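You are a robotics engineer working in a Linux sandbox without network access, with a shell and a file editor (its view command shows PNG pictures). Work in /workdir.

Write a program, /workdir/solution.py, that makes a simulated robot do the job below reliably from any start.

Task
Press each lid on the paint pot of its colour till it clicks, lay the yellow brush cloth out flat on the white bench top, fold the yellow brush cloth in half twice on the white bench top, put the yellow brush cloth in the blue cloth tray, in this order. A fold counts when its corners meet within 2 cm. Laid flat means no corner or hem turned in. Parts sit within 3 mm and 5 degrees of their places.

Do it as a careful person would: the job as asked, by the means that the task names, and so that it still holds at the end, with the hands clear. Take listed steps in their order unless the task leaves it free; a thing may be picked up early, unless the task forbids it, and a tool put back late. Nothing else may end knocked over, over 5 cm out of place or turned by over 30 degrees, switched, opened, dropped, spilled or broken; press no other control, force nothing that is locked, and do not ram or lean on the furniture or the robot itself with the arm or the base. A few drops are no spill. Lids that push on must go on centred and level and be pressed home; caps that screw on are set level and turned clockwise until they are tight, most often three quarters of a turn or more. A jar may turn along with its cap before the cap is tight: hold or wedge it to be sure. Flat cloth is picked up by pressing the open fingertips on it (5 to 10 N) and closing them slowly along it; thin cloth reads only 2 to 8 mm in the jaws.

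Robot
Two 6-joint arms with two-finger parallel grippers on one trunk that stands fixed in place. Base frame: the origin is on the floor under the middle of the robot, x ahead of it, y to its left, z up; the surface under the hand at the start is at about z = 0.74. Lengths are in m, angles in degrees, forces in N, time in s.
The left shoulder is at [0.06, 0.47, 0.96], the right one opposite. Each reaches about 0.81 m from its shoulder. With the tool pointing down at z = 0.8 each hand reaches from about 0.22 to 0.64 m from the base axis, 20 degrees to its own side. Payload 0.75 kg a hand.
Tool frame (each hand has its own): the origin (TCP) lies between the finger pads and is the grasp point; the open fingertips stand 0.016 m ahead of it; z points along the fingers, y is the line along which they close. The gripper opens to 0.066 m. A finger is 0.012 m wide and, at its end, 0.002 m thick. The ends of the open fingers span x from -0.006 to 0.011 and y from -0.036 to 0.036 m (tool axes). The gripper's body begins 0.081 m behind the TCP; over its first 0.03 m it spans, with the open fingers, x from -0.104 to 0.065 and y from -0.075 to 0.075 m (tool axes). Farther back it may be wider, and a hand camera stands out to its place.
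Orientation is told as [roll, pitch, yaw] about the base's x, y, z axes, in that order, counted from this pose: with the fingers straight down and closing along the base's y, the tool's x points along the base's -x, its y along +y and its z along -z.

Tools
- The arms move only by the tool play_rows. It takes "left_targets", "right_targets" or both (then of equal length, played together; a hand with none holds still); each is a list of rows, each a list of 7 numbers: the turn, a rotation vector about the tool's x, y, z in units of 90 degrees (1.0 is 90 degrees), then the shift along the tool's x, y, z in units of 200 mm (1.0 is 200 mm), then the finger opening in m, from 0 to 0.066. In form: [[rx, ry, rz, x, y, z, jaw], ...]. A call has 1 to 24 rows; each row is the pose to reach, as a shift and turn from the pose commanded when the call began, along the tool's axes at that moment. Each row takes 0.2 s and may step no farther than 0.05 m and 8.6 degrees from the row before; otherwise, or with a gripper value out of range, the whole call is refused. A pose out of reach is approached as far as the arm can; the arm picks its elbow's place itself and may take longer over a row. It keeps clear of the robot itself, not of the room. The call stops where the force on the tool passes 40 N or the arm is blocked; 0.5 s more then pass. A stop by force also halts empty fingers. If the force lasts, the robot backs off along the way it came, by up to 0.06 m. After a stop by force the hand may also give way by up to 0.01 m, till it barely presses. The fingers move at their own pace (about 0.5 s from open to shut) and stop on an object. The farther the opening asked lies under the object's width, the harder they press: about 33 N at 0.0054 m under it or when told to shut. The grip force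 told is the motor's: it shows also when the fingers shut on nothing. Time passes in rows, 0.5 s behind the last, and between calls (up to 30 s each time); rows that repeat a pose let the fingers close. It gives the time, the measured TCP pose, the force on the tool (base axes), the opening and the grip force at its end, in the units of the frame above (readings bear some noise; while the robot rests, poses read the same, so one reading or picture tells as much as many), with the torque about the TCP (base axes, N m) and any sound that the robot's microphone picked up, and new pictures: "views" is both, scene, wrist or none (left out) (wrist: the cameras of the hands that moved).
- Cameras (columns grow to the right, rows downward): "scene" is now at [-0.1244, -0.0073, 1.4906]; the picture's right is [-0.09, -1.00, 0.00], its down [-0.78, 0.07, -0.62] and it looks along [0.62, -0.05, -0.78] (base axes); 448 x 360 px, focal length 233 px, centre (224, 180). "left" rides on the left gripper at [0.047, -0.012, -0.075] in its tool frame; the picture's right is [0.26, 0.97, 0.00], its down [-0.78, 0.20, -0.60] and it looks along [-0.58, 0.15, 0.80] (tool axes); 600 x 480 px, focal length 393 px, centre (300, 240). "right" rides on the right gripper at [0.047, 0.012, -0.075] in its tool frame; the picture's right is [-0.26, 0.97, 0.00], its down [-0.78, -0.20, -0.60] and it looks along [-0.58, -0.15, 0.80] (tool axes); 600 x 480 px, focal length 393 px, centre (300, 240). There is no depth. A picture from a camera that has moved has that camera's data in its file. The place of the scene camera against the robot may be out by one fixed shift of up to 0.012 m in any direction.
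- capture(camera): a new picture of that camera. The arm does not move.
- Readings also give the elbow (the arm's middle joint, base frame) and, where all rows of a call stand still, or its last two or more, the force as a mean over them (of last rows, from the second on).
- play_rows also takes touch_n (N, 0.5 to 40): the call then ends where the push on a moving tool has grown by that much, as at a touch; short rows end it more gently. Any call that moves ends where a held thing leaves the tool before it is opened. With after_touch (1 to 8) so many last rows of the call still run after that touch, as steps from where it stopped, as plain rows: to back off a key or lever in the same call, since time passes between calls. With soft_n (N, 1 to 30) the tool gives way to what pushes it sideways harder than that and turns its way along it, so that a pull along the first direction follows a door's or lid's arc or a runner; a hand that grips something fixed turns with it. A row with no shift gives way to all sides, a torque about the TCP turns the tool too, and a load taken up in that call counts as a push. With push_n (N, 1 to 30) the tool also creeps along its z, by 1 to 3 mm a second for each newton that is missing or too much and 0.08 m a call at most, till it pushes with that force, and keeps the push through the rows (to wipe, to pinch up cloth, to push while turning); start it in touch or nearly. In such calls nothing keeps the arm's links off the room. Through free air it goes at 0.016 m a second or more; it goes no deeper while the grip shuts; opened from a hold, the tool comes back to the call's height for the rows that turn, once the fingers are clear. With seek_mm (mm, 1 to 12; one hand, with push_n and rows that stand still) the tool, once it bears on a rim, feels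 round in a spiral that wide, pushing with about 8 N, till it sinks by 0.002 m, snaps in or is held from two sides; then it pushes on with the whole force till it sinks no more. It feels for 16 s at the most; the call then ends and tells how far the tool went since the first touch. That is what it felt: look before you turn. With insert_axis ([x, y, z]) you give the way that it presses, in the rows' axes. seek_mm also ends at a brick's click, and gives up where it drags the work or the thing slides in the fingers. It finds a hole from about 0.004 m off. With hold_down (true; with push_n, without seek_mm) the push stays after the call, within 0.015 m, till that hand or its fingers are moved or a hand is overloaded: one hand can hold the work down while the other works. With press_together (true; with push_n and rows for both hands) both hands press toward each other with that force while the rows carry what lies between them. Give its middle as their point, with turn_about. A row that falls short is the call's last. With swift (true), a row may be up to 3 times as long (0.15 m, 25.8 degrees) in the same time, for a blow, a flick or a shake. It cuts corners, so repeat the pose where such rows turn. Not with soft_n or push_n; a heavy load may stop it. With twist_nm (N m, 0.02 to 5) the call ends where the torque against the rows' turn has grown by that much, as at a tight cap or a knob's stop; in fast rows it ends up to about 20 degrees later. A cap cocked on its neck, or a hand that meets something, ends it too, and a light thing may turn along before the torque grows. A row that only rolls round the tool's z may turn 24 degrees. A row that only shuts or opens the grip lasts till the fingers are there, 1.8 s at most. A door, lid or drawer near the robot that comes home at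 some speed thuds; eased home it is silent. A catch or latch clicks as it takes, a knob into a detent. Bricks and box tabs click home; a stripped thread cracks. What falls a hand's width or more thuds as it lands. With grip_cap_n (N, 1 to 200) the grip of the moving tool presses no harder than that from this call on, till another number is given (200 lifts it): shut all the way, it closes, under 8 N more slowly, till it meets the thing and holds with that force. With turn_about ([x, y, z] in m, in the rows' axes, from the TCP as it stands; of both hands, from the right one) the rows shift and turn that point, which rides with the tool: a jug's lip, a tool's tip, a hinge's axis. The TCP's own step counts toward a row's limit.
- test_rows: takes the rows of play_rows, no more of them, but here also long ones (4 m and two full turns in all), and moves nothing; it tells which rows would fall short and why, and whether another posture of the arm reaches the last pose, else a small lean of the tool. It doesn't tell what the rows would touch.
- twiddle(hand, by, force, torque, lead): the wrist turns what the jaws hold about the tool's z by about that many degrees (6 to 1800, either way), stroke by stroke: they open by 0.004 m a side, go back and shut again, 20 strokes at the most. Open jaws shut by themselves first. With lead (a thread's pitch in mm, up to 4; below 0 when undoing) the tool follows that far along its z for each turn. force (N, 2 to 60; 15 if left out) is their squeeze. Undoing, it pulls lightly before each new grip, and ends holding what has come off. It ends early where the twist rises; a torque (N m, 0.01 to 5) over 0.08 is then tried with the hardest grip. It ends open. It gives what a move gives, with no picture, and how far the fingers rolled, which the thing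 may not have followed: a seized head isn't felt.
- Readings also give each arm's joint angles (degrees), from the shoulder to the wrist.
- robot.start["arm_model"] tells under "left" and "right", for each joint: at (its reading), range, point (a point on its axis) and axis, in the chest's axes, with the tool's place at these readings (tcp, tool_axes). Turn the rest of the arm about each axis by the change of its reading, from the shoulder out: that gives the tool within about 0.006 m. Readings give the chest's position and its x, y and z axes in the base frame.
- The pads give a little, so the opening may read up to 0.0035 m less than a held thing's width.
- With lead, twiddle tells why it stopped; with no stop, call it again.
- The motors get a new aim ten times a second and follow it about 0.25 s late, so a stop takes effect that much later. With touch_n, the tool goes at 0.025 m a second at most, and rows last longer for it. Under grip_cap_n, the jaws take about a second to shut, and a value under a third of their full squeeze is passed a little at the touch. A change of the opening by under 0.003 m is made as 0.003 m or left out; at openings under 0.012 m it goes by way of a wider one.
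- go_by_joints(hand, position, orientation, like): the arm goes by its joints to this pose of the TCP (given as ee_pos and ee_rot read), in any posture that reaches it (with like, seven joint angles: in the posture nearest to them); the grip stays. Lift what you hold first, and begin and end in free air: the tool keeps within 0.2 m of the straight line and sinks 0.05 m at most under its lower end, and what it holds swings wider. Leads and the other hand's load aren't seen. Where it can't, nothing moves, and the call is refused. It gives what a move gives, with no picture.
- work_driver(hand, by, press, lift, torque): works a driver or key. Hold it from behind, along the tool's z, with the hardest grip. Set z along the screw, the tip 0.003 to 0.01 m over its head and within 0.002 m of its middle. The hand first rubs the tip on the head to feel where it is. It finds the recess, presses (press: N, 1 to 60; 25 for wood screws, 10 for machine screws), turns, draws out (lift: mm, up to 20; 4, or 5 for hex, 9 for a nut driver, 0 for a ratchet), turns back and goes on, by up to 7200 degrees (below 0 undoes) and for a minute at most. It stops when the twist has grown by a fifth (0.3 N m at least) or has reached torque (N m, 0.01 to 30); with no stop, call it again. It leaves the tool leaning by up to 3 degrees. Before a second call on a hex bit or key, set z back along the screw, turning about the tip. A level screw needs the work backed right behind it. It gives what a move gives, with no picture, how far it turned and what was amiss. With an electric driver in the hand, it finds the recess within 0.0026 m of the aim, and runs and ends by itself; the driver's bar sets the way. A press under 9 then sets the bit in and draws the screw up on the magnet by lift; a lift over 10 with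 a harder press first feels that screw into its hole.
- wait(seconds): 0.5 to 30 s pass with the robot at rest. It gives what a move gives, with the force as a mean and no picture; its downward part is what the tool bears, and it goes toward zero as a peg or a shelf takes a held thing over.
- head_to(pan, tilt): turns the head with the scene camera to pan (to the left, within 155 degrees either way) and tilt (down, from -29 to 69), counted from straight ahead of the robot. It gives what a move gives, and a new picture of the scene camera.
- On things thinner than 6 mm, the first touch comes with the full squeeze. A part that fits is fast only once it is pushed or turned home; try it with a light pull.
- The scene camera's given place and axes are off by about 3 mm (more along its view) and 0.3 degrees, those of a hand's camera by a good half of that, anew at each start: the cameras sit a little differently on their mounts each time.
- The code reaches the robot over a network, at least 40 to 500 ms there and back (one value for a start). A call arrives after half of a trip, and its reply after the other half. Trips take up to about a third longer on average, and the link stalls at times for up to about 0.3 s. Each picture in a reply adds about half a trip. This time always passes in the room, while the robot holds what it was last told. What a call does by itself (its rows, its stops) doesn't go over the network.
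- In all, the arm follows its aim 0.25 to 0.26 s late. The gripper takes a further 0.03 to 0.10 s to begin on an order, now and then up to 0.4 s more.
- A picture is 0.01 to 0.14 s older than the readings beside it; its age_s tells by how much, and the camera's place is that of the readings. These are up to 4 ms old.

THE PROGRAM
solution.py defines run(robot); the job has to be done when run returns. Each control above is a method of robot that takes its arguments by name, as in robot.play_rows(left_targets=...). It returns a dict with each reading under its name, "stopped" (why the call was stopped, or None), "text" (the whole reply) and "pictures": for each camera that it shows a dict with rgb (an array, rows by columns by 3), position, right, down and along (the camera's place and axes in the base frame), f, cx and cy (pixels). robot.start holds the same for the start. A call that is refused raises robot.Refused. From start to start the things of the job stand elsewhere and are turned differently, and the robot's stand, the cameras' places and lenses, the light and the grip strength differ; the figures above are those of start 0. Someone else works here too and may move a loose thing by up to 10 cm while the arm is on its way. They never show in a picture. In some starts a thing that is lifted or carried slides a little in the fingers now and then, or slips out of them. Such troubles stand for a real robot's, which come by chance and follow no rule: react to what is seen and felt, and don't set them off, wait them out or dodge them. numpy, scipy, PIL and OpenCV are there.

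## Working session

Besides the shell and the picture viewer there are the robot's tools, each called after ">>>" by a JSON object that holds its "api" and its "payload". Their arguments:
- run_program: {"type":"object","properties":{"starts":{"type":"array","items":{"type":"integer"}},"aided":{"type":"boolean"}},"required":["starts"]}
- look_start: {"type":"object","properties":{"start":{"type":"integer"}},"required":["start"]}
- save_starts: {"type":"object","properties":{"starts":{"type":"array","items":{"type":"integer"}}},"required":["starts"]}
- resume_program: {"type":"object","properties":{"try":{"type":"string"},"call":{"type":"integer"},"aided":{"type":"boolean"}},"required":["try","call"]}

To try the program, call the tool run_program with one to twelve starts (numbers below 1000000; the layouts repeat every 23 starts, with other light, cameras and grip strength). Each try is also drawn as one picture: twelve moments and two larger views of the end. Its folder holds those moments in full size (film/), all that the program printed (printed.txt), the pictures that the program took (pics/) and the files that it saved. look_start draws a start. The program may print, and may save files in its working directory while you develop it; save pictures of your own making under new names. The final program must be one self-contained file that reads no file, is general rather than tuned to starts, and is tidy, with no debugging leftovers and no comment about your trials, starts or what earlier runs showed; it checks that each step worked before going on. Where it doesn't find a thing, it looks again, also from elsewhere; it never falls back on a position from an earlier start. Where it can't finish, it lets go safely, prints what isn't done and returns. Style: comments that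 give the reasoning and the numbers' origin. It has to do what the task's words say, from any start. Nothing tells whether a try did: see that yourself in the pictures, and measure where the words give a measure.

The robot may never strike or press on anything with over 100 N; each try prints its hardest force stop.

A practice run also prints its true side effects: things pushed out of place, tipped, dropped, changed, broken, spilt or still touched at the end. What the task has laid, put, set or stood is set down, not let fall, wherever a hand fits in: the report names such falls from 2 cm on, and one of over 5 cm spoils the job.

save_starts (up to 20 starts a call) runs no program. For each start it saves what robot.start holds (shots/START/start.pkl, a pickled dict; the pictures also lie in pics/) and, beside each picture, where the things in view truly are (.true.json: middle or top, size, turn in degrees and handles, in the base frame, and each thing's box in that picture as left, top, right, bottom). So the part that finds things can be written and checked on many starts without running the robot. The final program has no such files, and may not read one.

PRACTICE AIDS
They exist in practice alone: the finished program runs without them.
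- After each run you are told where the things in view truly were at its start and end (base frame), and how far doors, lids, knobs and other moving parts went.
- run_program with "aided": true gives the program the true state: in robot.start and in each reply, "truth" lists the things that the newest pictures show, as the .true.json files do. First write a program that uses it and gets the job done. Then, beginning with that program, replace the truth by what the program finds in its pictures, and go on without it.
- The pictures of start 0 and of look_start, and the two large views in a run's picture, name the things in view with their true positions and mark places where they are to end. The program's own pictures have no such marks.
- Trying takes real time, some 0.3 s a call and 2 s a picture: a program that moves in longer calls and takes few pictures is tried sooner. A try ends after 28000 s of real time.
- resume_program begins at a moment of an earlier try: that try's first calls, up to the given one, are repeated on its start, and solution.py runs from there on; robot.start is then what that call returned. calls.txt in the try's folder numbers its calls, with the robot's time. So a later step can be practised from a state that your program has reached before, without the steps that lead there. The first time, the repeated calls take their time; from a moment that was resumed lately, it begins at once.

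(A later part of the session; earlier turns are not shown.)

View /workdir/dev/wleft.png

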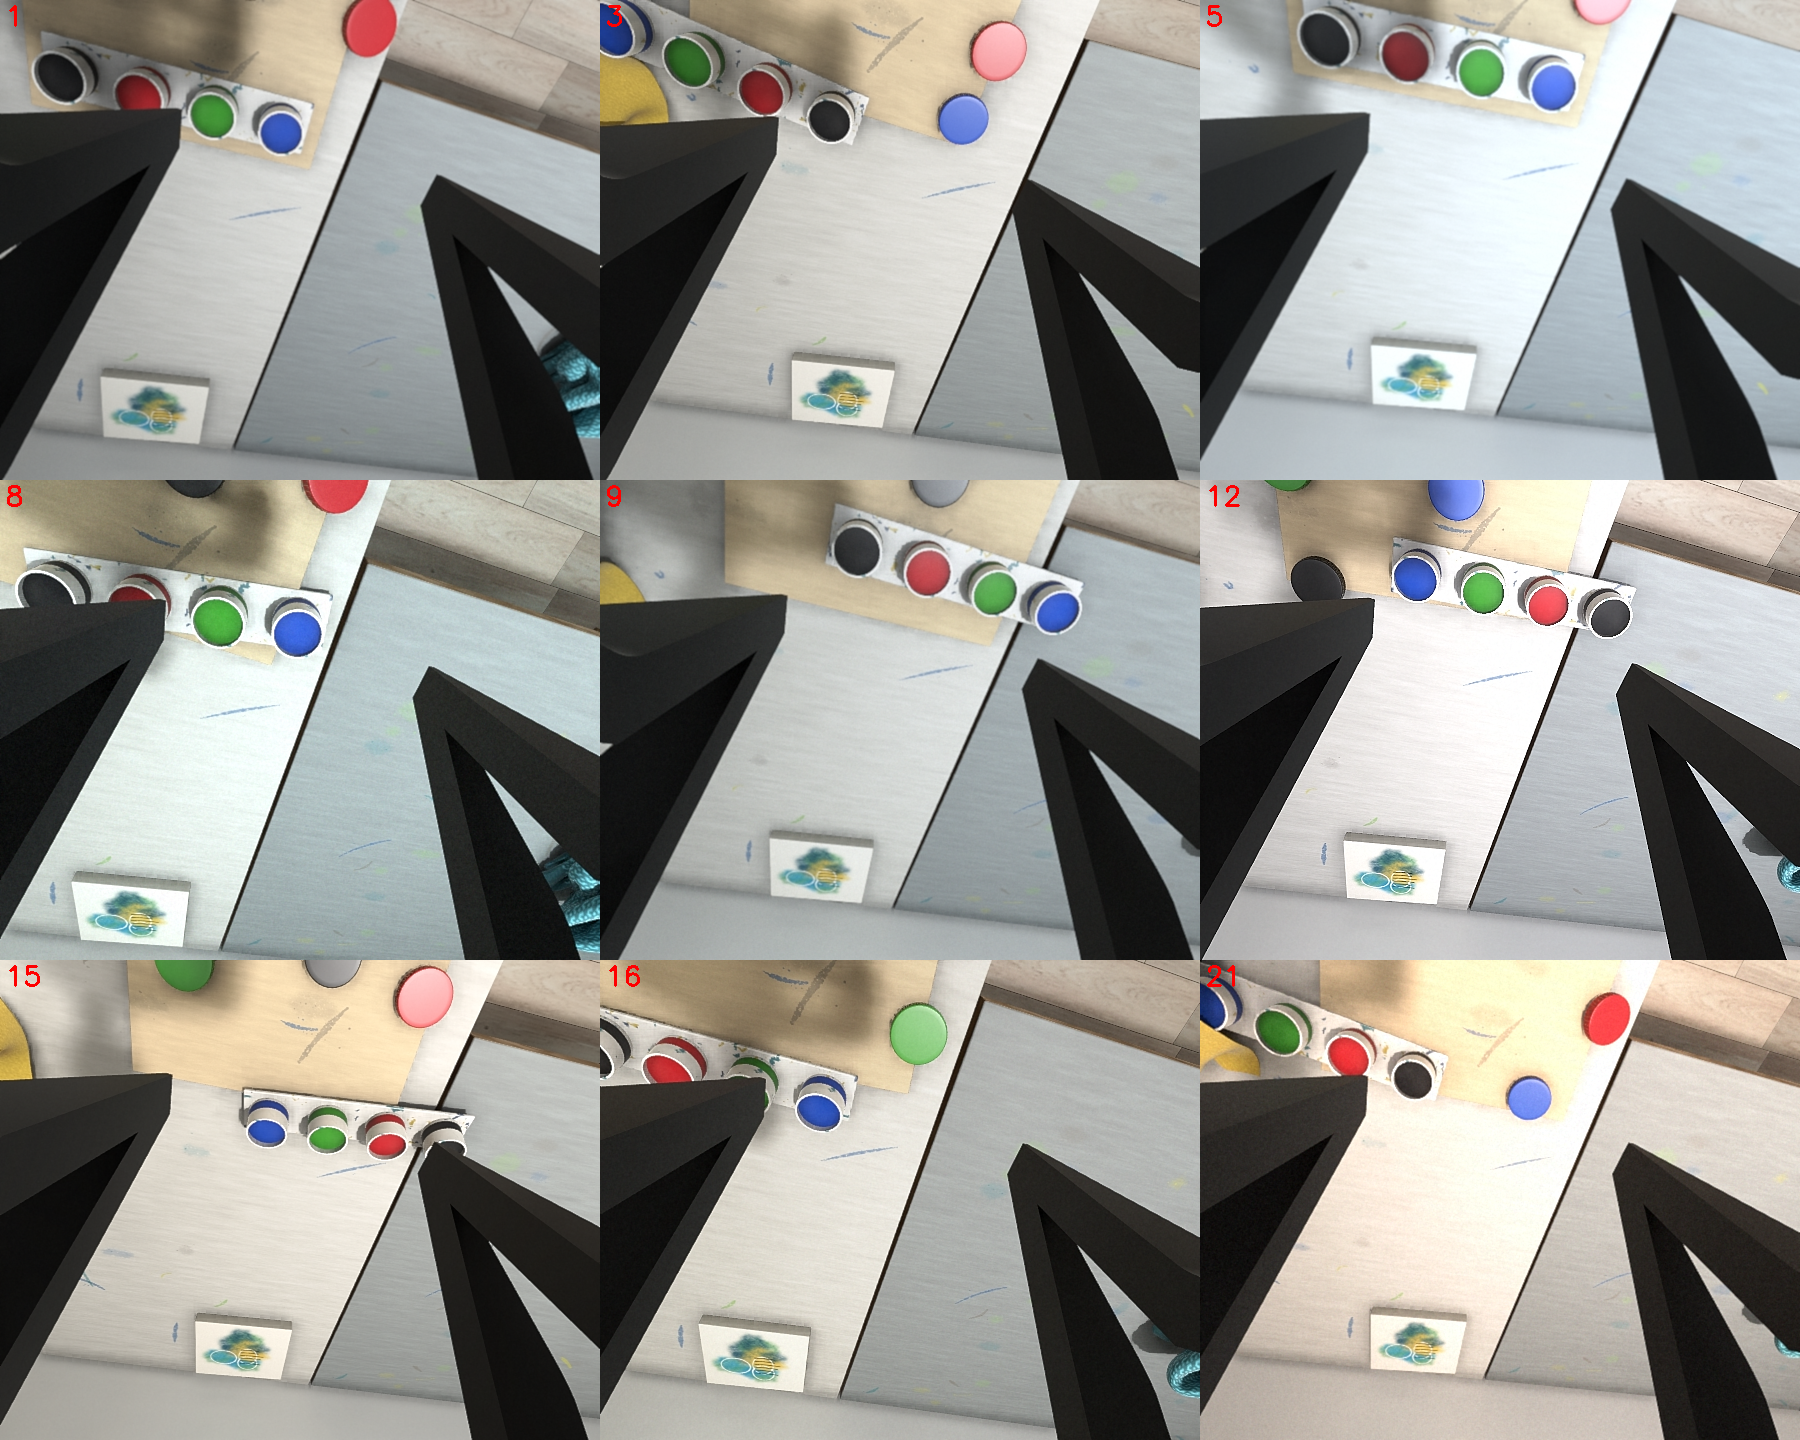

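View /workdir/dev/wright.png

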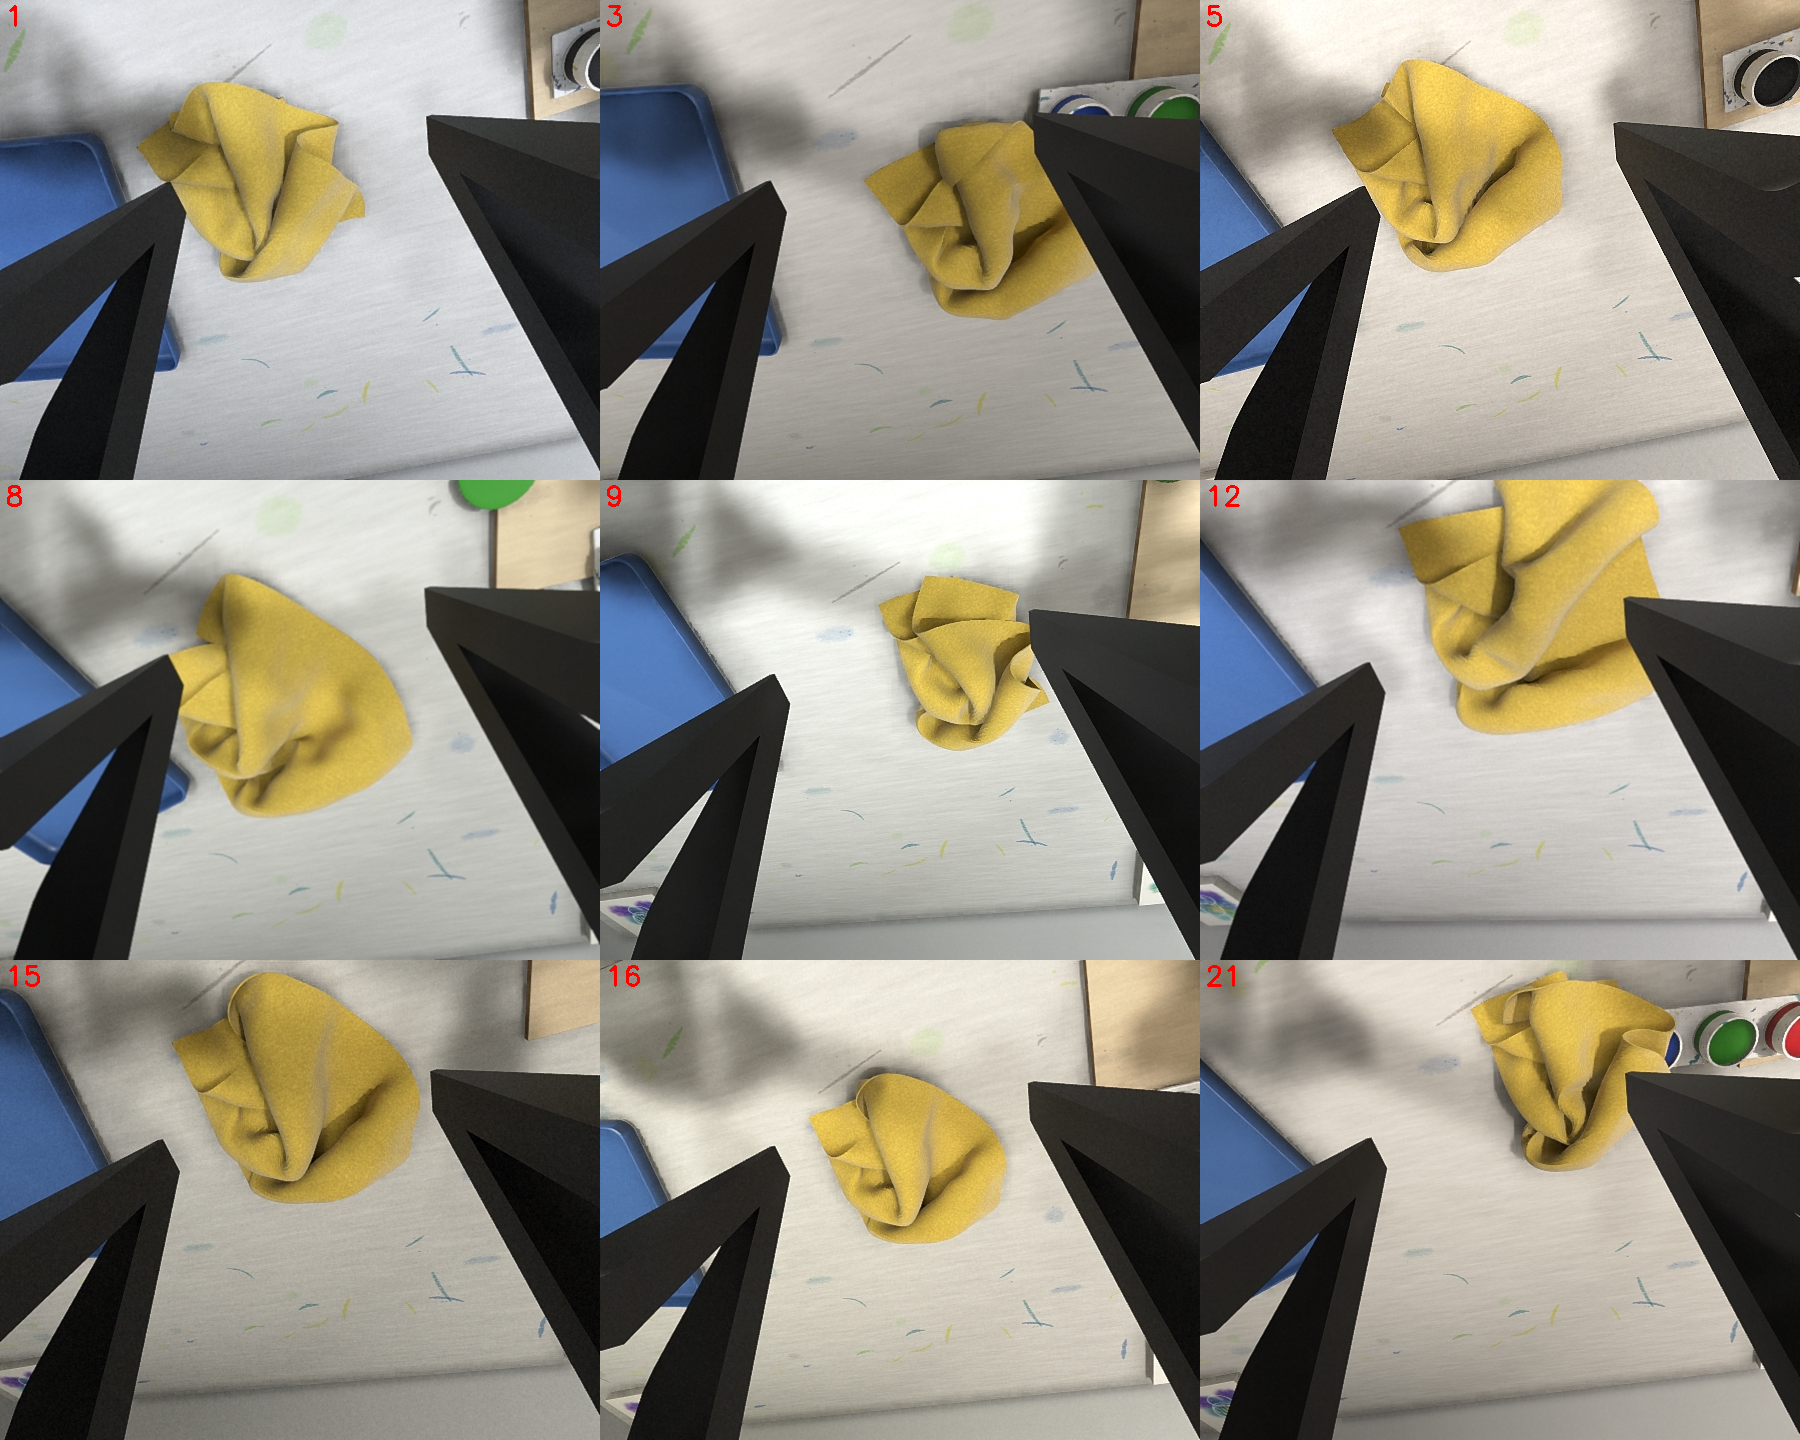

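```bash
cd /workdir; cat > dev/x1.py <<'EOF'
import numpy as np, pickle, time
from scipy.spatial.transform import Rotation as Rot
R0=np.diag([-1.,1,-1])
def rpy2R(r): return Rot.from_euler('xyz',r,degrees=True).as_matrix()@R0
def run(robot):
    log=[]
    def rec(tag,r):
        log.append((tag,dict(r))); print('---',tag, round(time.time()-t0,1)); print(r['text']); return r
    t0=time.time()
    print([a for a in dir(robot) if not a.startswith('_')])
    print(robot.start.keys())
    r=rec('goj',robot.go_by_joints(hand='left',position=[0.30,0.25,0.95],orientation=[0,0,0]))
    print(r.keys())
    r=rec('goj',robot.go_by_joints(hand='right',position=[0.35,-0.35,1.0],orientation=[0,0,0]))
    r=rec('cap',robot.capture(camera='left'))
    print(r.keys()); print(r.get('truth'))
    r=rec('cap',robot.capture(camera='scene'))
    r=rec('goj',robot.go_by_joints(hand='left',position=[0.56,0.28,0.85],orientation=[0,0,0]))
    r=rec('down',robot.play_rows(left_targets=[[0,0,0,0,0,0.1*i,0.0] for i in range(1,4)]))
    r=rec('touch',robot.play_rows(left_targets=[[0,0,0,0,0,0.025*i,0.0] for i in range(1,13)],touch_n=5,views='wrist'))
    r=rec('still',robot.play_rows(left_targets=[[0,0,0,0,0,0,0.0]]*2))
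    r=rec('push',robot.play_rows(left_targets=[[0,0,0,0,0,0,0.0]]*8,push_n=10))
    r=rec('still',robot.play_rows(left_targets=[[0,0,0,0,0,0,0.0]]*2))
    r=rec('up',robot.play_rows(left_targets=[[0,0,0,0,0,-0.125*i,0.066] for i in range(1,5)]))
    r=rec('test',robot.test_rows(left_targets=[[0,0,0,0,-0.5*i,0,0.066] for i in range(1,5)]))
    r=rec('wait',robot.wait(seconds=10))
    pickle.dump(log,open('log.pkl','wb'))
EOF
cp dev/x1.py solution.py
```

```text
(no output)
```

>>> {"api": "run_program", "payload": {"starts": [1], "aided": true}}

```text
start 1: the program ran to its end; ended at 28 s after 13 calls; force stops 0; side effects: none; picture: runs/004_start1/film.png
truly, at the start (base frame, m): paint pot strip middle [0.415, 0.245, 0.766], turned -88.0 degrees; blue pot lid middle [0.326, 0.188, 0.754], turned 130.0 degrees; green pot lid middle [0.283, 0.111, 0.751], turned -8.0 degrees; red pot lid middle [0.313, 0.384, 0.751], turned 33.0 degrees; black pot lid middle [0.302, 0.278, 0.754], turned 169.0 degrees; yellow brush cloth middle [0.441, -0.131, 0.762], its own corners [[0.371, -0.217, 0.745], [0.437, -0.145, 0.741], [0.508, -0.043, 0.741], [0.352, -0.172, 0.753]], 21% lying open; white bench top top [0.6, -0.23, 0.74], turned -90.0 degrees; cloth tray top [0.461, -0.383, 0.744], turned -103.0 degrees; paint pot board middle [0.37, 0.243, 0.744], turned -88.0 degrees; blue cloth tray middle [0.461, -0.383, 0.752], turned -103.0 degrees
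truly, at the end (base frame, m): paint pot strip middle [0.415, 0.245, 0.766], turned -88.0 degrees; blue pot lid middle [0.326, 0.188, 0.754], turned 130.0 degrees; green pot lid middle [0.283, 0.111, 0.751], turned -8.0 degrees; red pot lid middle [0.313, 0.384, 0.751], turned 33.0 degrees; black pot lid middle [0.302, 0.278, 0.754], turned 169.0 degrees; yellow brush cloth middle [0.441, -0.131, 0.762], its own corners [[0.371, -0.217, 0.745], [0.437, -0.145, 0.741], [0.508, -0.043, 0.741], [0.352, -0.172, 0.753]], 21% lying open; white bench top top [0.6, -0.23, 0.74], turned -90.0 degrees; cloth tray top [0.461, -0.383, 0.744], turned -103.0 degrees; paint pot board middle [0.37, 0.243, 0.744], turned -88.0 degrees; blue cloth tray middle [0.461, -0.383, 0.752], turned -103.0 degrees; small green canvas middle [0.891, 0.27, 0.748], turned -176.0 degrees
.0]
left_force: [-9.3, 4.2, 12.8]
left_mean force: [-9.83, 3.7, 12.8]
left_torque: [0.02, 0.02, 0.01]
left_width: 0.0
left_gripper_force: 19.6
left_joint angles: [20.9, 51.5, 0.0, 67.3, 0.1, 61.6, 20.7]
left_elbow: [0.3139, 0.3731, 1.0999]
right_ee_pos: [0.3489, -0.3497, 0.993]
right_ee_rot: [-0.6, 1.0, -0.1]
right_force: [-0.3, -0.3, 1.0]
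right_mean force: [0.3, 0.3, 0.44]
right_torque: [-0.02, 0.09, 0.04]
right_width: 0.066
right_gripper_force: 0.0
right_joint angles: [22.7, -6.3, 0.0, 110.2, -0.1, 77.4, 22.8]
right_elbow: [0.0838, -0.4601, 1.2651]
left joints allow a turn about the tool's z of: [190.0, -150.0]
chest position: [-0.0005, -0.0001, 0.96]
chest axes: [[1.0, 0.0, 0.0004], [0.0, 1.0, 0.0], [-0.0004, 0.0, 1.0]]
head pan, tilt: [-4.4, 46.0]
--- up 12.5
t: 16.8
left_ee_pos: [0.5542, 0.2814, 0.8315]
left_ee_rot: [0.8, 1.9, -0.4]
left_force: [0.2, 0.8, -2.7]
left_torque: [0.02, 0.01, -0.05]
left_width: 0.066
left_gripper_force: 0.1
left_joint angles: [20.9, 44.7, 0.0, 64.8, -0.1, 72.6, 20.4]
left_elbow: [0.297, 0.38, 1.1309]
right_ee_pos: [0.3489, -0.3497, 0.9929]
right_ee_rot: [-0.6, 1.0, -0.1]
right_force: [1.1, -0.6, 0.2]
right_torque: [-0.04, 0.03, 0.01]
right_width: 0.066
right_gripper_force: 0.2
right_joint angles: [22.7, -6.3, 0.0, 110.2, -0.1, 77.4, 22.8]
right_elbow: [0.0838, -0.4601, 1.2651]
left joints allow a turn about the tool's z of: [190.0, -150.0]
chest position: [-0.0001, -0.0001, 0.96]
chest axes: [[1.0, 0.0, 0.0], [0.0, 1.0, 0.0], [0.0, 0.0, 1.0]]
head pan, tilt: [-4.4, 46.0]
--- test 12.7
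left hand would fall short: row 2, 3, 4 (row 2: joint 2 at its end (1 is at the shoulder); short by 0.058 m and 0.0 degrees; no clear posture reaches the last pose from here)
--- wait 17.3
t: 27.9
left_ee_pos: [0.5553, 0.2809, 0.8352]
left_ee_rot: [0.6, 1.5, -0.4]
left_force: [1.2, -0.8, -2.3]
left_mean force: [1.52, -0.46, -1.85]
left_torque: [0.03, -0.04, -0.02]
left_width: 0.066
left_gripper_force: 0.0
left_joint angles: [20.9, 44.4, 0.0, 64.5, 0.0, 72.7, 20.5]
left_elbow: [0.2959, 0.3799, 1.1319]
right_ee_pos: [0.3489, -0.3497, 0.9927]
right_ee_rot: [-0.6, 1.0, -0.1]
right_force: [0.5, 0.8, 0.3]
right_mean force: [0.34, 0.12, 0.21]
right_torque: [0.0, 0.04, -0.02]
right_width: 0.066
right_gripper_force: 0.0
right_joint angles: [22.7, -6.4, 0.0, 110.3, -0.2, 77.3, 22.8]
right_elbow: [0.0838, -0.4601, 1.2651]
chest position: [-0.0001, -0.0001, 0.96]
chest axes: [[1.0, 0.0, 0.0], [0.0, 1.0, 0.0], [0.0, 0.0, 1.0]]
head pan, tilt: [-4.4, 46.0]
```

```bash
cd /workdir; ls runs runs/*
```

```text
runs:
003_start15
004_start1

runs/003_start15:
pics

runs/004_start1:
calls.txt
film
film.png
log.pkl
pics
printed.txt
solution.py
```

```bash
cd /workdir/runs/004_start1; grep -v -E "^(right_|chest|head|left_elbow|left_joint)" printed.txt | cut -c1-400 | head -120; cat calls.txt; ls pics film
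```

```text
['Refused', 'start']
dict_keys(['stopped', 'text', 't', 'left_ee_pos', 'left_ee_rot', 'left_force', 'left_torque', 'left_width', 'left_gripper_force', 'left_joint angles', 'left_elbow', 'right_ee_pos', 'right_ee_rot', 'right_force', 'right_torque', 'right_width', 'right_gripper_force', 'right_joint angles', 'right_elbow', 'chest position', 'chest axes', 'head pan, tilt', 'truth', 'pictures', 'arm_model'])
--- goj 1.0
t: 1.3
left_ee_pos: [0.3007, 0.2519, 0.9491]
left_ee_rot: [0.1, 0.3, -0.1]
left_force: [0.6, 0.5, 1.5]
left_torque: [0.01, 0.02, -0.01]
left_width: 0.066
left_gripper_force: 0.1
dict_keys(['stopped', 'text', 't', 'left_ee_pos', 'left_ee_rot', 'left_force', 'left_torque', 'left_width', 'left_gripper_force', 'left_joint angles', 'left_elbow', 'right_ee_pos', 'right_ee_rot', 'right_force', 'right_torque', 'right_width', 'right_gripper_force', 'right_joint angles', 'right_elbow', 'chest position', 'chest axes', 'head pan, tilt', 'truth', 'pictures'])
--- goj 2.4
t: 3.3
left_ee_pos: [0.3004, 0.2516, 0.9482]
left_ee_rot: [0.2, 0.4, 0.0]
left_force: [1.0, 0.7, 2.0]
left_torque: [0.0, 0.04, -0.06]
left_width: 0.066
left_gripper_force: 0.0
--- cap 3.1
taken
dict_keys(['stopped', 'text', 'taken', 'truth', 'pictures'])
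[{'name': 'paint pot strip', 'centre': [0.415, 0.245, 0.766], 'size': [0.232, 0.05, 0.034], 'yaw': -88.0, 'tilt': 0, 'foot_top_z': [0.749, 0.783]}, {'name': 'blue pot lid', 'centre': [0.326, 0.188, 0.754], 'size': [0.046, 0.046, 0.011], 'yaw': 130.0, 'tilt': 0, 'foot_top_z': [0.749, 0.76]}, {'name': 'green pot lid', 'centre': [0.283, 0.111, 0.751], 'size': [0.046, 0.046, 0.011], 'yaw': -8.0, 'tilt
--- cap 3.8
taken
--- goj 5.7
t: 6.2
left_ee_pos: [0.5538, 0.2813, 0.8406]
left_ee_rot: [0.5, 1.4, 0.2]
left_force: [-5.8, 2.1, 0.6]
left_torque: [0.0, -0.04, 0.03]
left_width: 0.066
left_gripper_force: 0.0
--- down 6.6
t: 7.7
left_ee_pos: [0.557, 0.2797, 0.7854]
left_ee_rot: [0.2, 0.7, 0.0]
left_force: [0.5, -0.3, 1.8]
left_torque: [0.01, 0.02, 0.0]
left_width: 0.0
left_gripper_force: 19.1
left joints allow a turn about the tool's z of: [190.0, -150.0]
--- touch 8.5
t: 10.2
left_ee_pos: [0.5572, 0.2799, 0.7563]
left_ee_rot: [0.1, 0.6, 0.0]
left_force: [-2.0, 1.0, 1.8]
left_torque: [0.01, -0.09, 0.0]
left_width: 0.0
left_gripper_force: 19.1
left joints allow a turn about the tool's z of: [190.0, -150.0]
stopped in row 9 (left hand): the force on the tool changed by as much as was asked; the commanded pose now lies on the row's line, as far along as the tool got
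--- still 9.3
t: 11.5
left_ee_pos: [0.5572, 0.2799, 0.7564]
left_ee_rot: [0.1, 0.6, 0.0]
left_force: [-1.9, 1.3, 1.1]
left_mean force: [-1.21, 0.3, 0.16]
left_torque: [0.01, -0.01, 0.02]
left_width: 0.0
left_gripper_force: 19.5
left joints allow a turn about the tool's z of: [190.0, -150.0]
--- push 10.8
t: 13.9
left_ee_pos: [0.5585, 0.2796, 0.756]
left_ee_rot: [0.0, 0.3, 0.0]
left_force: [-10.3, 3.7, 13.5]
left_mean force: [-7.52, 2.89, 10.03]
left_torque: [0.02, 0.0, 0.01]
left_width: 0.0
left_gripper_force: 19.5
left joints allow a turn about the tool's z of: [190.0, -150.0]
--- still 11.4
t: 15.2
left_ee_pos: [0.5585, 0.2796, 0.756]
left_ee_rot: [0.0, 0.3, 0.0]
left_force: [-9.3, 4.2, 12.8]
left_mean force: [-9.83, 3.7, 12.8]
left_torque: [0.02, 0.02, 0.01]
left_width: 0.0
left_gripper_force: 19.6
left joints allow a turn about the tool's z of: [190.0, -150.0]
--- up 12.5
t: 16.8
left_ee_pos: [0.5542, 0.2814, 0.8315]
left_ee_rot: [0.8, 1.9, -0.4]
left_force: [0.2, 0.8, -2.7]
left_torque: [0.02, 0.01, -0.05]
left_width: 0.066
left_gripper_force: 0.1
left joints allow a turn about the tool's z of: [190.0, -150.0]
--- test 12.7
left hand would fall short: row 2, 3, 4 (row 2: joint 2 at its end (1 is at the shoulder); short by 0.058 m and 0.0 degrees; no clear posture reaches the last pose from here)
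--- wait 17.3
t: 27.9
left_ee_pos: [0.5553, 0.2809, 0.8352]
left_ee_rot: [0.6, 1.5, -0.4]
left_force: [1.2, -0.8, -2.3]
left_mean force: [1.52, -0.46, -1.85]
left_torque: [0.03, -0.04, -0.02]
left_width: 0.066
left_gripper_force: 0.0
1 1.3 s go_by_joints
2 3.3 s go_by_joints
3 3.6 s capture
4 4.1 s capture
5 6.2 s go_by_joints
6 7.7 s play_rows
7 10.2 s play_rows
8 11.5 s play_rows
9 13.9 s play_rows
10 15.2 s play_rows
11 16.8 s play_rows
12 17.1 s test_rows
13 27.9 s wait
film:
00_0s.png
01_0s.png
02_4s.png
03_4s.png
04_10s.png
05_10s.png
06_15s.png
07_15s.png
08_28s.png
09_28s.png
10_28s.png
11_28s.png

pics:
000_left.json
000_left.png
000_right.json
000_right.png
000_scene.json
000_scene.png
003_left.json
003_left.png
004_scene.json
004_scene.png
007_left.json
007_left.png
```

View /workdir/runs/004_start1/film.png

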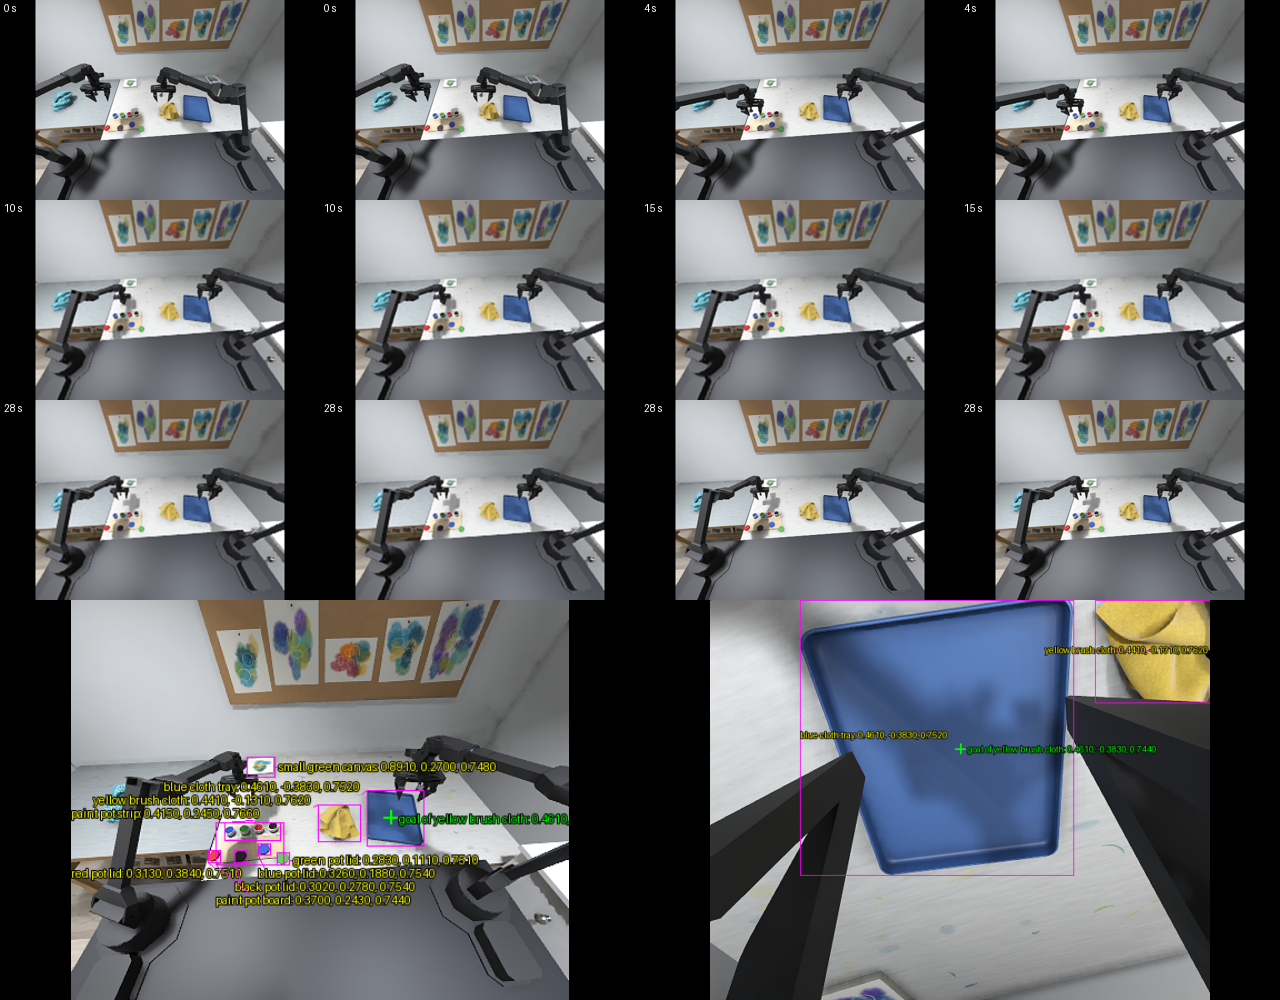

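```bash
cd /workdir; cat > dev/base0.py <<'EOF'
import numpy as np, pickle, time, cv2
from scipy.spatial.transform import Rotation as Rot
R0=np.diag([-1.,1,-1])
UP=np.array([0,0,1.])
SH={'left':np.array([0.06,0.47,0.96]),'right':np.array([0.06,-0.47,0.96])}
def rpy2R(r): return Rot.from_euler('xyz',r,degrees=True).as_matrix()@R0
def R2rpy(R): return Rot.from_matrix(R@R0).as_euler('xyz',degrees=True)
def rv(v): return Rot.from_rotvec(np.radians(v)).as_matrix()
def ori(yaw=0,tilt=0,toward=0):
    a=np.radians(toward)
    return rv(np.array([np.sin(a),-np.cos(a),0])*tilt)@rv([0,0,yaw])@R0
class Rig:
    def __init__(s,robot):
        s.r=robot; s.last=robot.start; s.log=[]; s.t0=time.time(); s.f=open('log.txt','w'); s.truth={}
        s.cp={};s.cR={};s.jaw={}
        s.take('start',robot.start)
        for h in SH: s.cp[h]=s.pos(h); s.cR[h]=s.R(h); s.jaw[h]=s.last[h+'_width'] if s.last[h+'_gripper_force']<3 else 0.
    def say(s,*a):
        print(*a,file=s.f,flush=True)
    def take(s,tag,r):
        if 'left_ee_pos' in r: s.last=r
        for t in r.get('truth') or []: s.truth[t['name']]=t
        d=dict(r); d['pose']={k:v for k,v in s.last.items() if k.startswith(('left','right','t')) and k not in('text','truth')}
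        s.log.append((tag,d))
        return r
    def save(s): pickle.dump(s.log,open('log.pkl','wb'))
    def pos(s,h): return np.array(s.last[h+'_ee_pos'])
    def R(s,h): return rpy2R(s.last[h+'_ee_rot'])
    def show(s,tag,h):
        l=s.last
        extra=[x for x in l['text'].split('\n') if not x.startswith(('left','right','t:','chest','head'))]
        s.say(tag,h,'t',l['t'],'rt',round(time.time()-s.t0),l[h+'_ee_pos'],l[h+'_ee_rot'],'F',l[h+'_force'],'w',l[h+'_width'],l[h+'_gripper_force'],' | '.join(extra))
    def goto(s,h,p,R):
        r=s.take('goto',s.r.go_by_joints(hand=h,position=[float(x) for x in p],orientation=[float(x) for x in R2rpy(R)]))
        s.cp[h]=np.array(p,float); s.cR[h]=R; return r
    def cap(s,c,tag='cap'):
        return s.take(tag,s.r.capture(camera=c))['pictures'][c]
    def play(s,paths,tag='play',**kw):
        n=len(next(iter(paths.values())))
        for i in range(0,n,24):
            a={}
            for h,P in paths.items():
                a[h+'_targets']=[[*map(float,Rot.from_matrix(s.cR[h].T@R).as_rotvec()/(np.pi/2)),*map(float,s.cR[h].T@(p-s.cp[h])/0.2),float(j)] for p,R,j in P[i:i+24]]
            r=s.take(tag,s.r.play_rows(**a,**kw))
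            for h,P in paths.items():
                p,R,j=P[i:i+24][-1]
                if r['stopped']:
                    d=p-s.cp[h]
                    s.cp[h]=s.cp[h]+d*(d@(s.pos(h)-s.cp[h]))/max(d@d,1e-12)
                else: s.cp[h]=np.array(p); s.cR[h]=R
                s.jaw[h]=j
            if r['stopped']: s.say('stopped',tag,r['stopped']); break
        return r
    def move(s,goals,step=0.04,rstep=8,hold=0,tag='move',**kw):
        """goals: hand -> list of (p,R,jaw) waypoints (None keeps)"""
        cur={h:(s.cp[h],s.cR[h],s.jaw[h]) for h in goals}; P={h:[] for h in goals}
        for k in range(len(next(iter(goals.values())))):
            nxt={h:tuple(c if g is None else (np.array(g,float) if i<2 else g) for i,(c,g) in enumerate(zip(cur[h],goals[h][k]))) for h in goals}
            w={h:Rot.from_matrix(cur[h][1].T@nxt[h][1]).as_rotvec() for h in goals}
            n=max(1,*[int(np.ceil(max(np.linalg.norm(nxt[h][0]-cur[h][0])/step,np.degrees(np.linalg.norm(w[h]))/rstep)-1e-6)) for h in goals])
            for h in goals:
                for i in range(1,n+1):
                    u=i/n
                    P[h].append((cur[h][0]*(1-u)+nxt[h][0]*u,cur[h][1]@Rot.from_rotvec(w[h]*u).as_matrix(),cur[h][2]*(1-u)+nxt[h][2]*u))
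            cur=nxt
        for h in goals: P[h]+= [P[h][-1]]*hold
        return s.play(P,tag=tag,**kw)
    def mv(s,h,p=None,R=None,jaw=None,**kw): return s.move({h:[(p,R,jaw)]},**kw)
    def rel(s,h,d,**kw): return s.mv(h,s.cp[h]+np.array(d),**kw)
    def grip(s,h,jaw,n=1,**kw):
        return s.play({h:[(s.cp[h],s.cR[h],s.jaw[h]+(jaw-s.jaw[h])*(i+1)/n) for i in range(n)]},tag='grip',**kw)
EOF
cat > dev/x2.py <<'EOF'
def run(robot):
    g=Rig(robot)
    try:
        g.goto('right',[0.30,-0.45,1.0],ori())
        g.cap('scene')
        for p,yaw in [((0.25,0.25,0.98),0),((0.25,0.15,0.98),0),((0.30,0.15,0.92),0),((0.30,0.30,0.92),0),((0.2,0.30,0.98),0),((0.2,0.2,0.98),0),
                      ((0.35,0.36,0.95),-90),((0.42,0.36,0.95),-90),((0.35,0.30,0.90),-90),((0.40,0.25,0.88),-90),
                      ((0.35,0.10,0.95),90),((0.42,0.10,0.95),90),((0.35,0.16,0.9),90),((0.48,0.25,0.92),170),((0.25,0.25,0.98),0)]:
            g.goto('left',p,ori(yaw)); g.take('w',robot.wait(seconds=0.5)); g.show('at','left'); g.cap('left')
        g.goto('left',[0.30,0.45,1.0],ori())
        for p,yaw in [((0.25,0.05,0.98),30),((0.3,0.0,0.98),60),((0.35,0.03,0.95),90),((0.25,0.08,0.95),60)]:
            g.goto('right',p,ori(yaw)); g.take('w',robot.wait(seconds=0.5)); g.show('at','right'); g.cap('right')
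    finally: g.save()
EOF
cat dev/base0.py dev/x2.py > solution.py
```

```text
(no output)
```

>>> {"api": "run_program", "payload": {"starts": [1,5,14], "aided": true}}

```text
start 1: the program crashed; ended at 69 s after 55 calls; force stops 0; side effects: none; picture: runs/005_start1/film.png
truly, at the start (base frame, m): paint pot strip middle [0.415, 0.245, 0.766], turned -88.0 degrees; blue pot lid middle [0.326, 0.188, 0.754], turned 130.0 degrees; green pot lid middle [0.283, 0.111, 0.751], turned -8.0 degrees; red pot lid middle [0.313, 0.384, 0.751], turned 33.0 degrees; black pot lid middle [0.302, 0.278, 0.754], turned 169.0 degrees; yellow brush cloth middle [0.441, -0.131, 0.762], its own corners [[0.371, -0.217, 0.745], [0.437, -0.145, 0.741], [0.508, -0.043, 0.741], [0.352, -0.172, 0.753]], 21% lying open; white bench top top [0.6, -0.23, 0.74], turned -90.0 degrees; cloth tray top [0.461, -0.383, 0.744], turned -103.0 degrees; paint pot board middle [0.37, 0.243, 0.744], turned -88.0 degrees; blue cloth tray middle [0.461, -0.383, 0.752], turned -103.0 degrees
truly, at the end (base frame, m): paint pot strip middle [0.415, 0.245, 0.766], turned -88.0 degrees; blue pot lid middle [0.326, 0.188, 0.754], turned 130.0 degrees; green pot lid middle [0.283, 0.111, 0.751], turned -8.0 degrees; red pot lid middle [0.313, 0.384, 0.751], turned 33.0 degrees; black pot lid middle [0.302, 0.278, 0.754], turned 169.0 degrees; yellow brush cloth middle [0.441, -0.131, 0.762], its own corners [[0.371, -0.217, 0.745], [0.437, -0.145, 0.741], [0.508, -0.043, 0.741], [0.352, -0.172, 0.753]], 21% lying open; white bench top top [0.6, -0.23, 0.74], turned -90.0 degrees; cloth tray top [0.461, -0.383, 0.744], turned -103.0 degrees; paint pot board middle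 [0.37, 0.243, 0.744], turned -88.0 degrees
Traceback (most recent call last):
  File "solution.py", line 83, in run
    g.goto('right',p,ori(yaw)); g.take('w',robot.wait(seconds=0.5)); g.show('at','right'); g.cap('right')
    ~~~~~~^^^^^^^^^^^^^^^^^^^^
  File "solution.py", line 34, in goto
    r=s.take('goto',s.r.go_by_joints(hand=h,position=[float(x) for x in p],orientation=[float(x) for x in R2rpy(R)]))
                    ~~~~~~~~~~~~~~~~^^^^^^^^^^^^^^^^^^^^^^^^^^^^^^^^^^^^^^^^^^^^^^^^^^^^^^^^^^^^^^^^^^^^^^^^^^^^^^^^
Refused: it found no way there; nothing moved

start 5: the program crashed; ended at 72 s after 55 calls; force stops 0; side effects: none; picture: runs/005_start5/film.png
truly, at the start (base frame, m): paint pot strip middle [0.426, 0.234, 0.766], turned -88.0 degrees; blue pot lid middle [0.309, 0.18, 0.754], turned 90.0 degrees; green pot lid middle [0.31, 0.107, 0.752], turned 35.0 degrees; red pot lid middle [0.35, 0.344, 0.754], turned 146.0 degrees; black pot lid middle [0.335, 0.264, 0.754], turned 92.0 degrees; yellow brush cloth middle [0.437, -0.137, 0.761], its own corners [[0.36, -0.217, 0.749], [0.459, -0.159, 0.741], [0.505, -0.061, 0.741], [0.34, -0.154, 0.746]], 23% lying open; white bench top top [0.6, -0.23, 0.74], turned -90.0 degrees; cloth tray top [0.449, -0.436, 0.744], turned -90.0 degrees; paint pot board middle [0.381, 0.232, 0.744], turned -88.0 degrees
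truly, at the end (base frame, m): paint pot strip middle [0.426, 0.234, 0.766], turned -88.0 degrees; blue pot lid middle [0.309, 0.18, 0.754], turned 90.0 degrees; green pot lid middle [0.31, 0.107, 0.752], turned 35.0 degrees; red pot lid middle [0.35, 0.344, 0.754], turned 146.0 degrees; black pot lid middle [0.335, 0.264, 0.754], turned 92.0 degrees; yellow brush cloth middle [0.437, -0.137, 0.761], its own corners [[0.36, -0.217, 0.749], [0.459, -0.159, 0.741], [0.505, -0.061, 0.741], [0.34, -0.154, 0.746]], 23% lying open; white bench top top [0.6, -0.23, 0.74], turned -90.0 degrees; cloth tray top [0.449, -0.436, 0.744], turned -90.0 degrees; paint pot board middle [0.381, 0.232, 0.744], turned -88.0 degrees
Traceback (most recent call last):
  File "solution.py", line 83, in run
    g.goto('right',p,ori(yaw)); g.take('w',robot.wait(seconds=0.5)); g.show('at','right'); g.cap('right')
    ~~~~~~^^^^^^^^^^^^^^^^^^^^
  File "solution.py", line 34, in goto
    r=s.take('goto',s.r.go_by_joints(hand=h,position=[float(x) for x in p],orientation=[float(x) for x in R2rpy(R)]))
                    ~~~~~~~~~~~~~~~~^^^^^^^^^^^^^^^^^^^^^^^^^^^^^^^^^^^^^^^^^^^^^^^^^^^^^^^^^^^^^^^^^^^^^^^^^^^^^^^^
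Refused: it found no way there; nothing moved

start 14: the program crashed; ended at 72 s after 55 calls; force stops 0; side effects: none; picture: runs/005_start14/film.png
truly, at the start (base frame, m): paint pot strip middle [0.447, 0.351, 0.766], turned 83.0 degrees; blue pot lid middle [0.34, 0.212, 0.754], turned 90.0 degrees; green pot lid middle [0.341, 0.144, 0.754], turned 90.0 degrees; red pot lid middle [0.447, 0.161, 0.754], turned 44.0 degrees; black pot lid middle [0.34, 0.28, 0.754], turned 90.0 degrees; yellow brush cloth middle [0.505, -0.092, 0.765], its own corners [[0.442, -0.18, 0.744], [0.517, -0.102, 0.741], [0.56, -0.021, 0.741], [0.42, -0.057, 0.741]], 20% lying open; white bench top top [0.6, -0.23, 0.74], turned -90.0 degrees; cloth tray top [0.419, -0.444, 0.744], turned -104.0 degrees; paint pot board middle [0.385, 0.246, 0.744], turned -90.0 degrees
truly, at the end (base frame, m): paint pot strip middle [0.447, 0.351, 0.766], turned 83.0 degrees; blue pot lid middle [0.34, 0.212, 0.754], turned 90.0 degrees; green pot lid middle [0.341, 0.144, 0.754], turned 90.0 degrees; red pot lid middle [0.447, 0.161, 0.754], turned 44.0 degrees; black pot lid middle [0.34, 0.28, 0.754], turned 90.0 degrees; yellow brush cloth middle [0.505, -0.092, 0.765], its own corners [[0.442, -0.18, 0.744], [0.517, -0.102, 0.741], [0.56, -0.021, 0.741], [0.42, -0.057, 0.741]], 20% lying open; white bench top top [0.6, -0.23, 0.74], turned -90.0 degrees; cloth tray top [0.419, -0.444, 0.744], turned -104.0 degrees; paint pot board middle [0.385, 0.246, 0.744], turned -90.0 degrees
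Traceback (most recent call last):
  File "solution.py", line 83, in run
    g.goto('right',p,ori(yaw)); g.take('w',robot.wait(seconds=0.5)); g.show('at','right'); g.cap('right')
    ~~~~~~^^^^^^^^^^^^^^^^^^^^
  File "solution.py", line 34, in goto
    r=s.take('goto',s.r.go_by_joints(hand=h,position=[float(x) for x in p],orientation=[float(x) for x in R2rpy(R)]))
                    ~~~~~~~~~~~~~~~~^^^^^^^^^^^^^^^^^^^^^^^^^^^^^^^^^^^^^^^^^^^^^^^^^^^^^^^^^^^^^^^^^^^^^^^^^^^^^^^^
Refused: it found no way there; nothing moved
```

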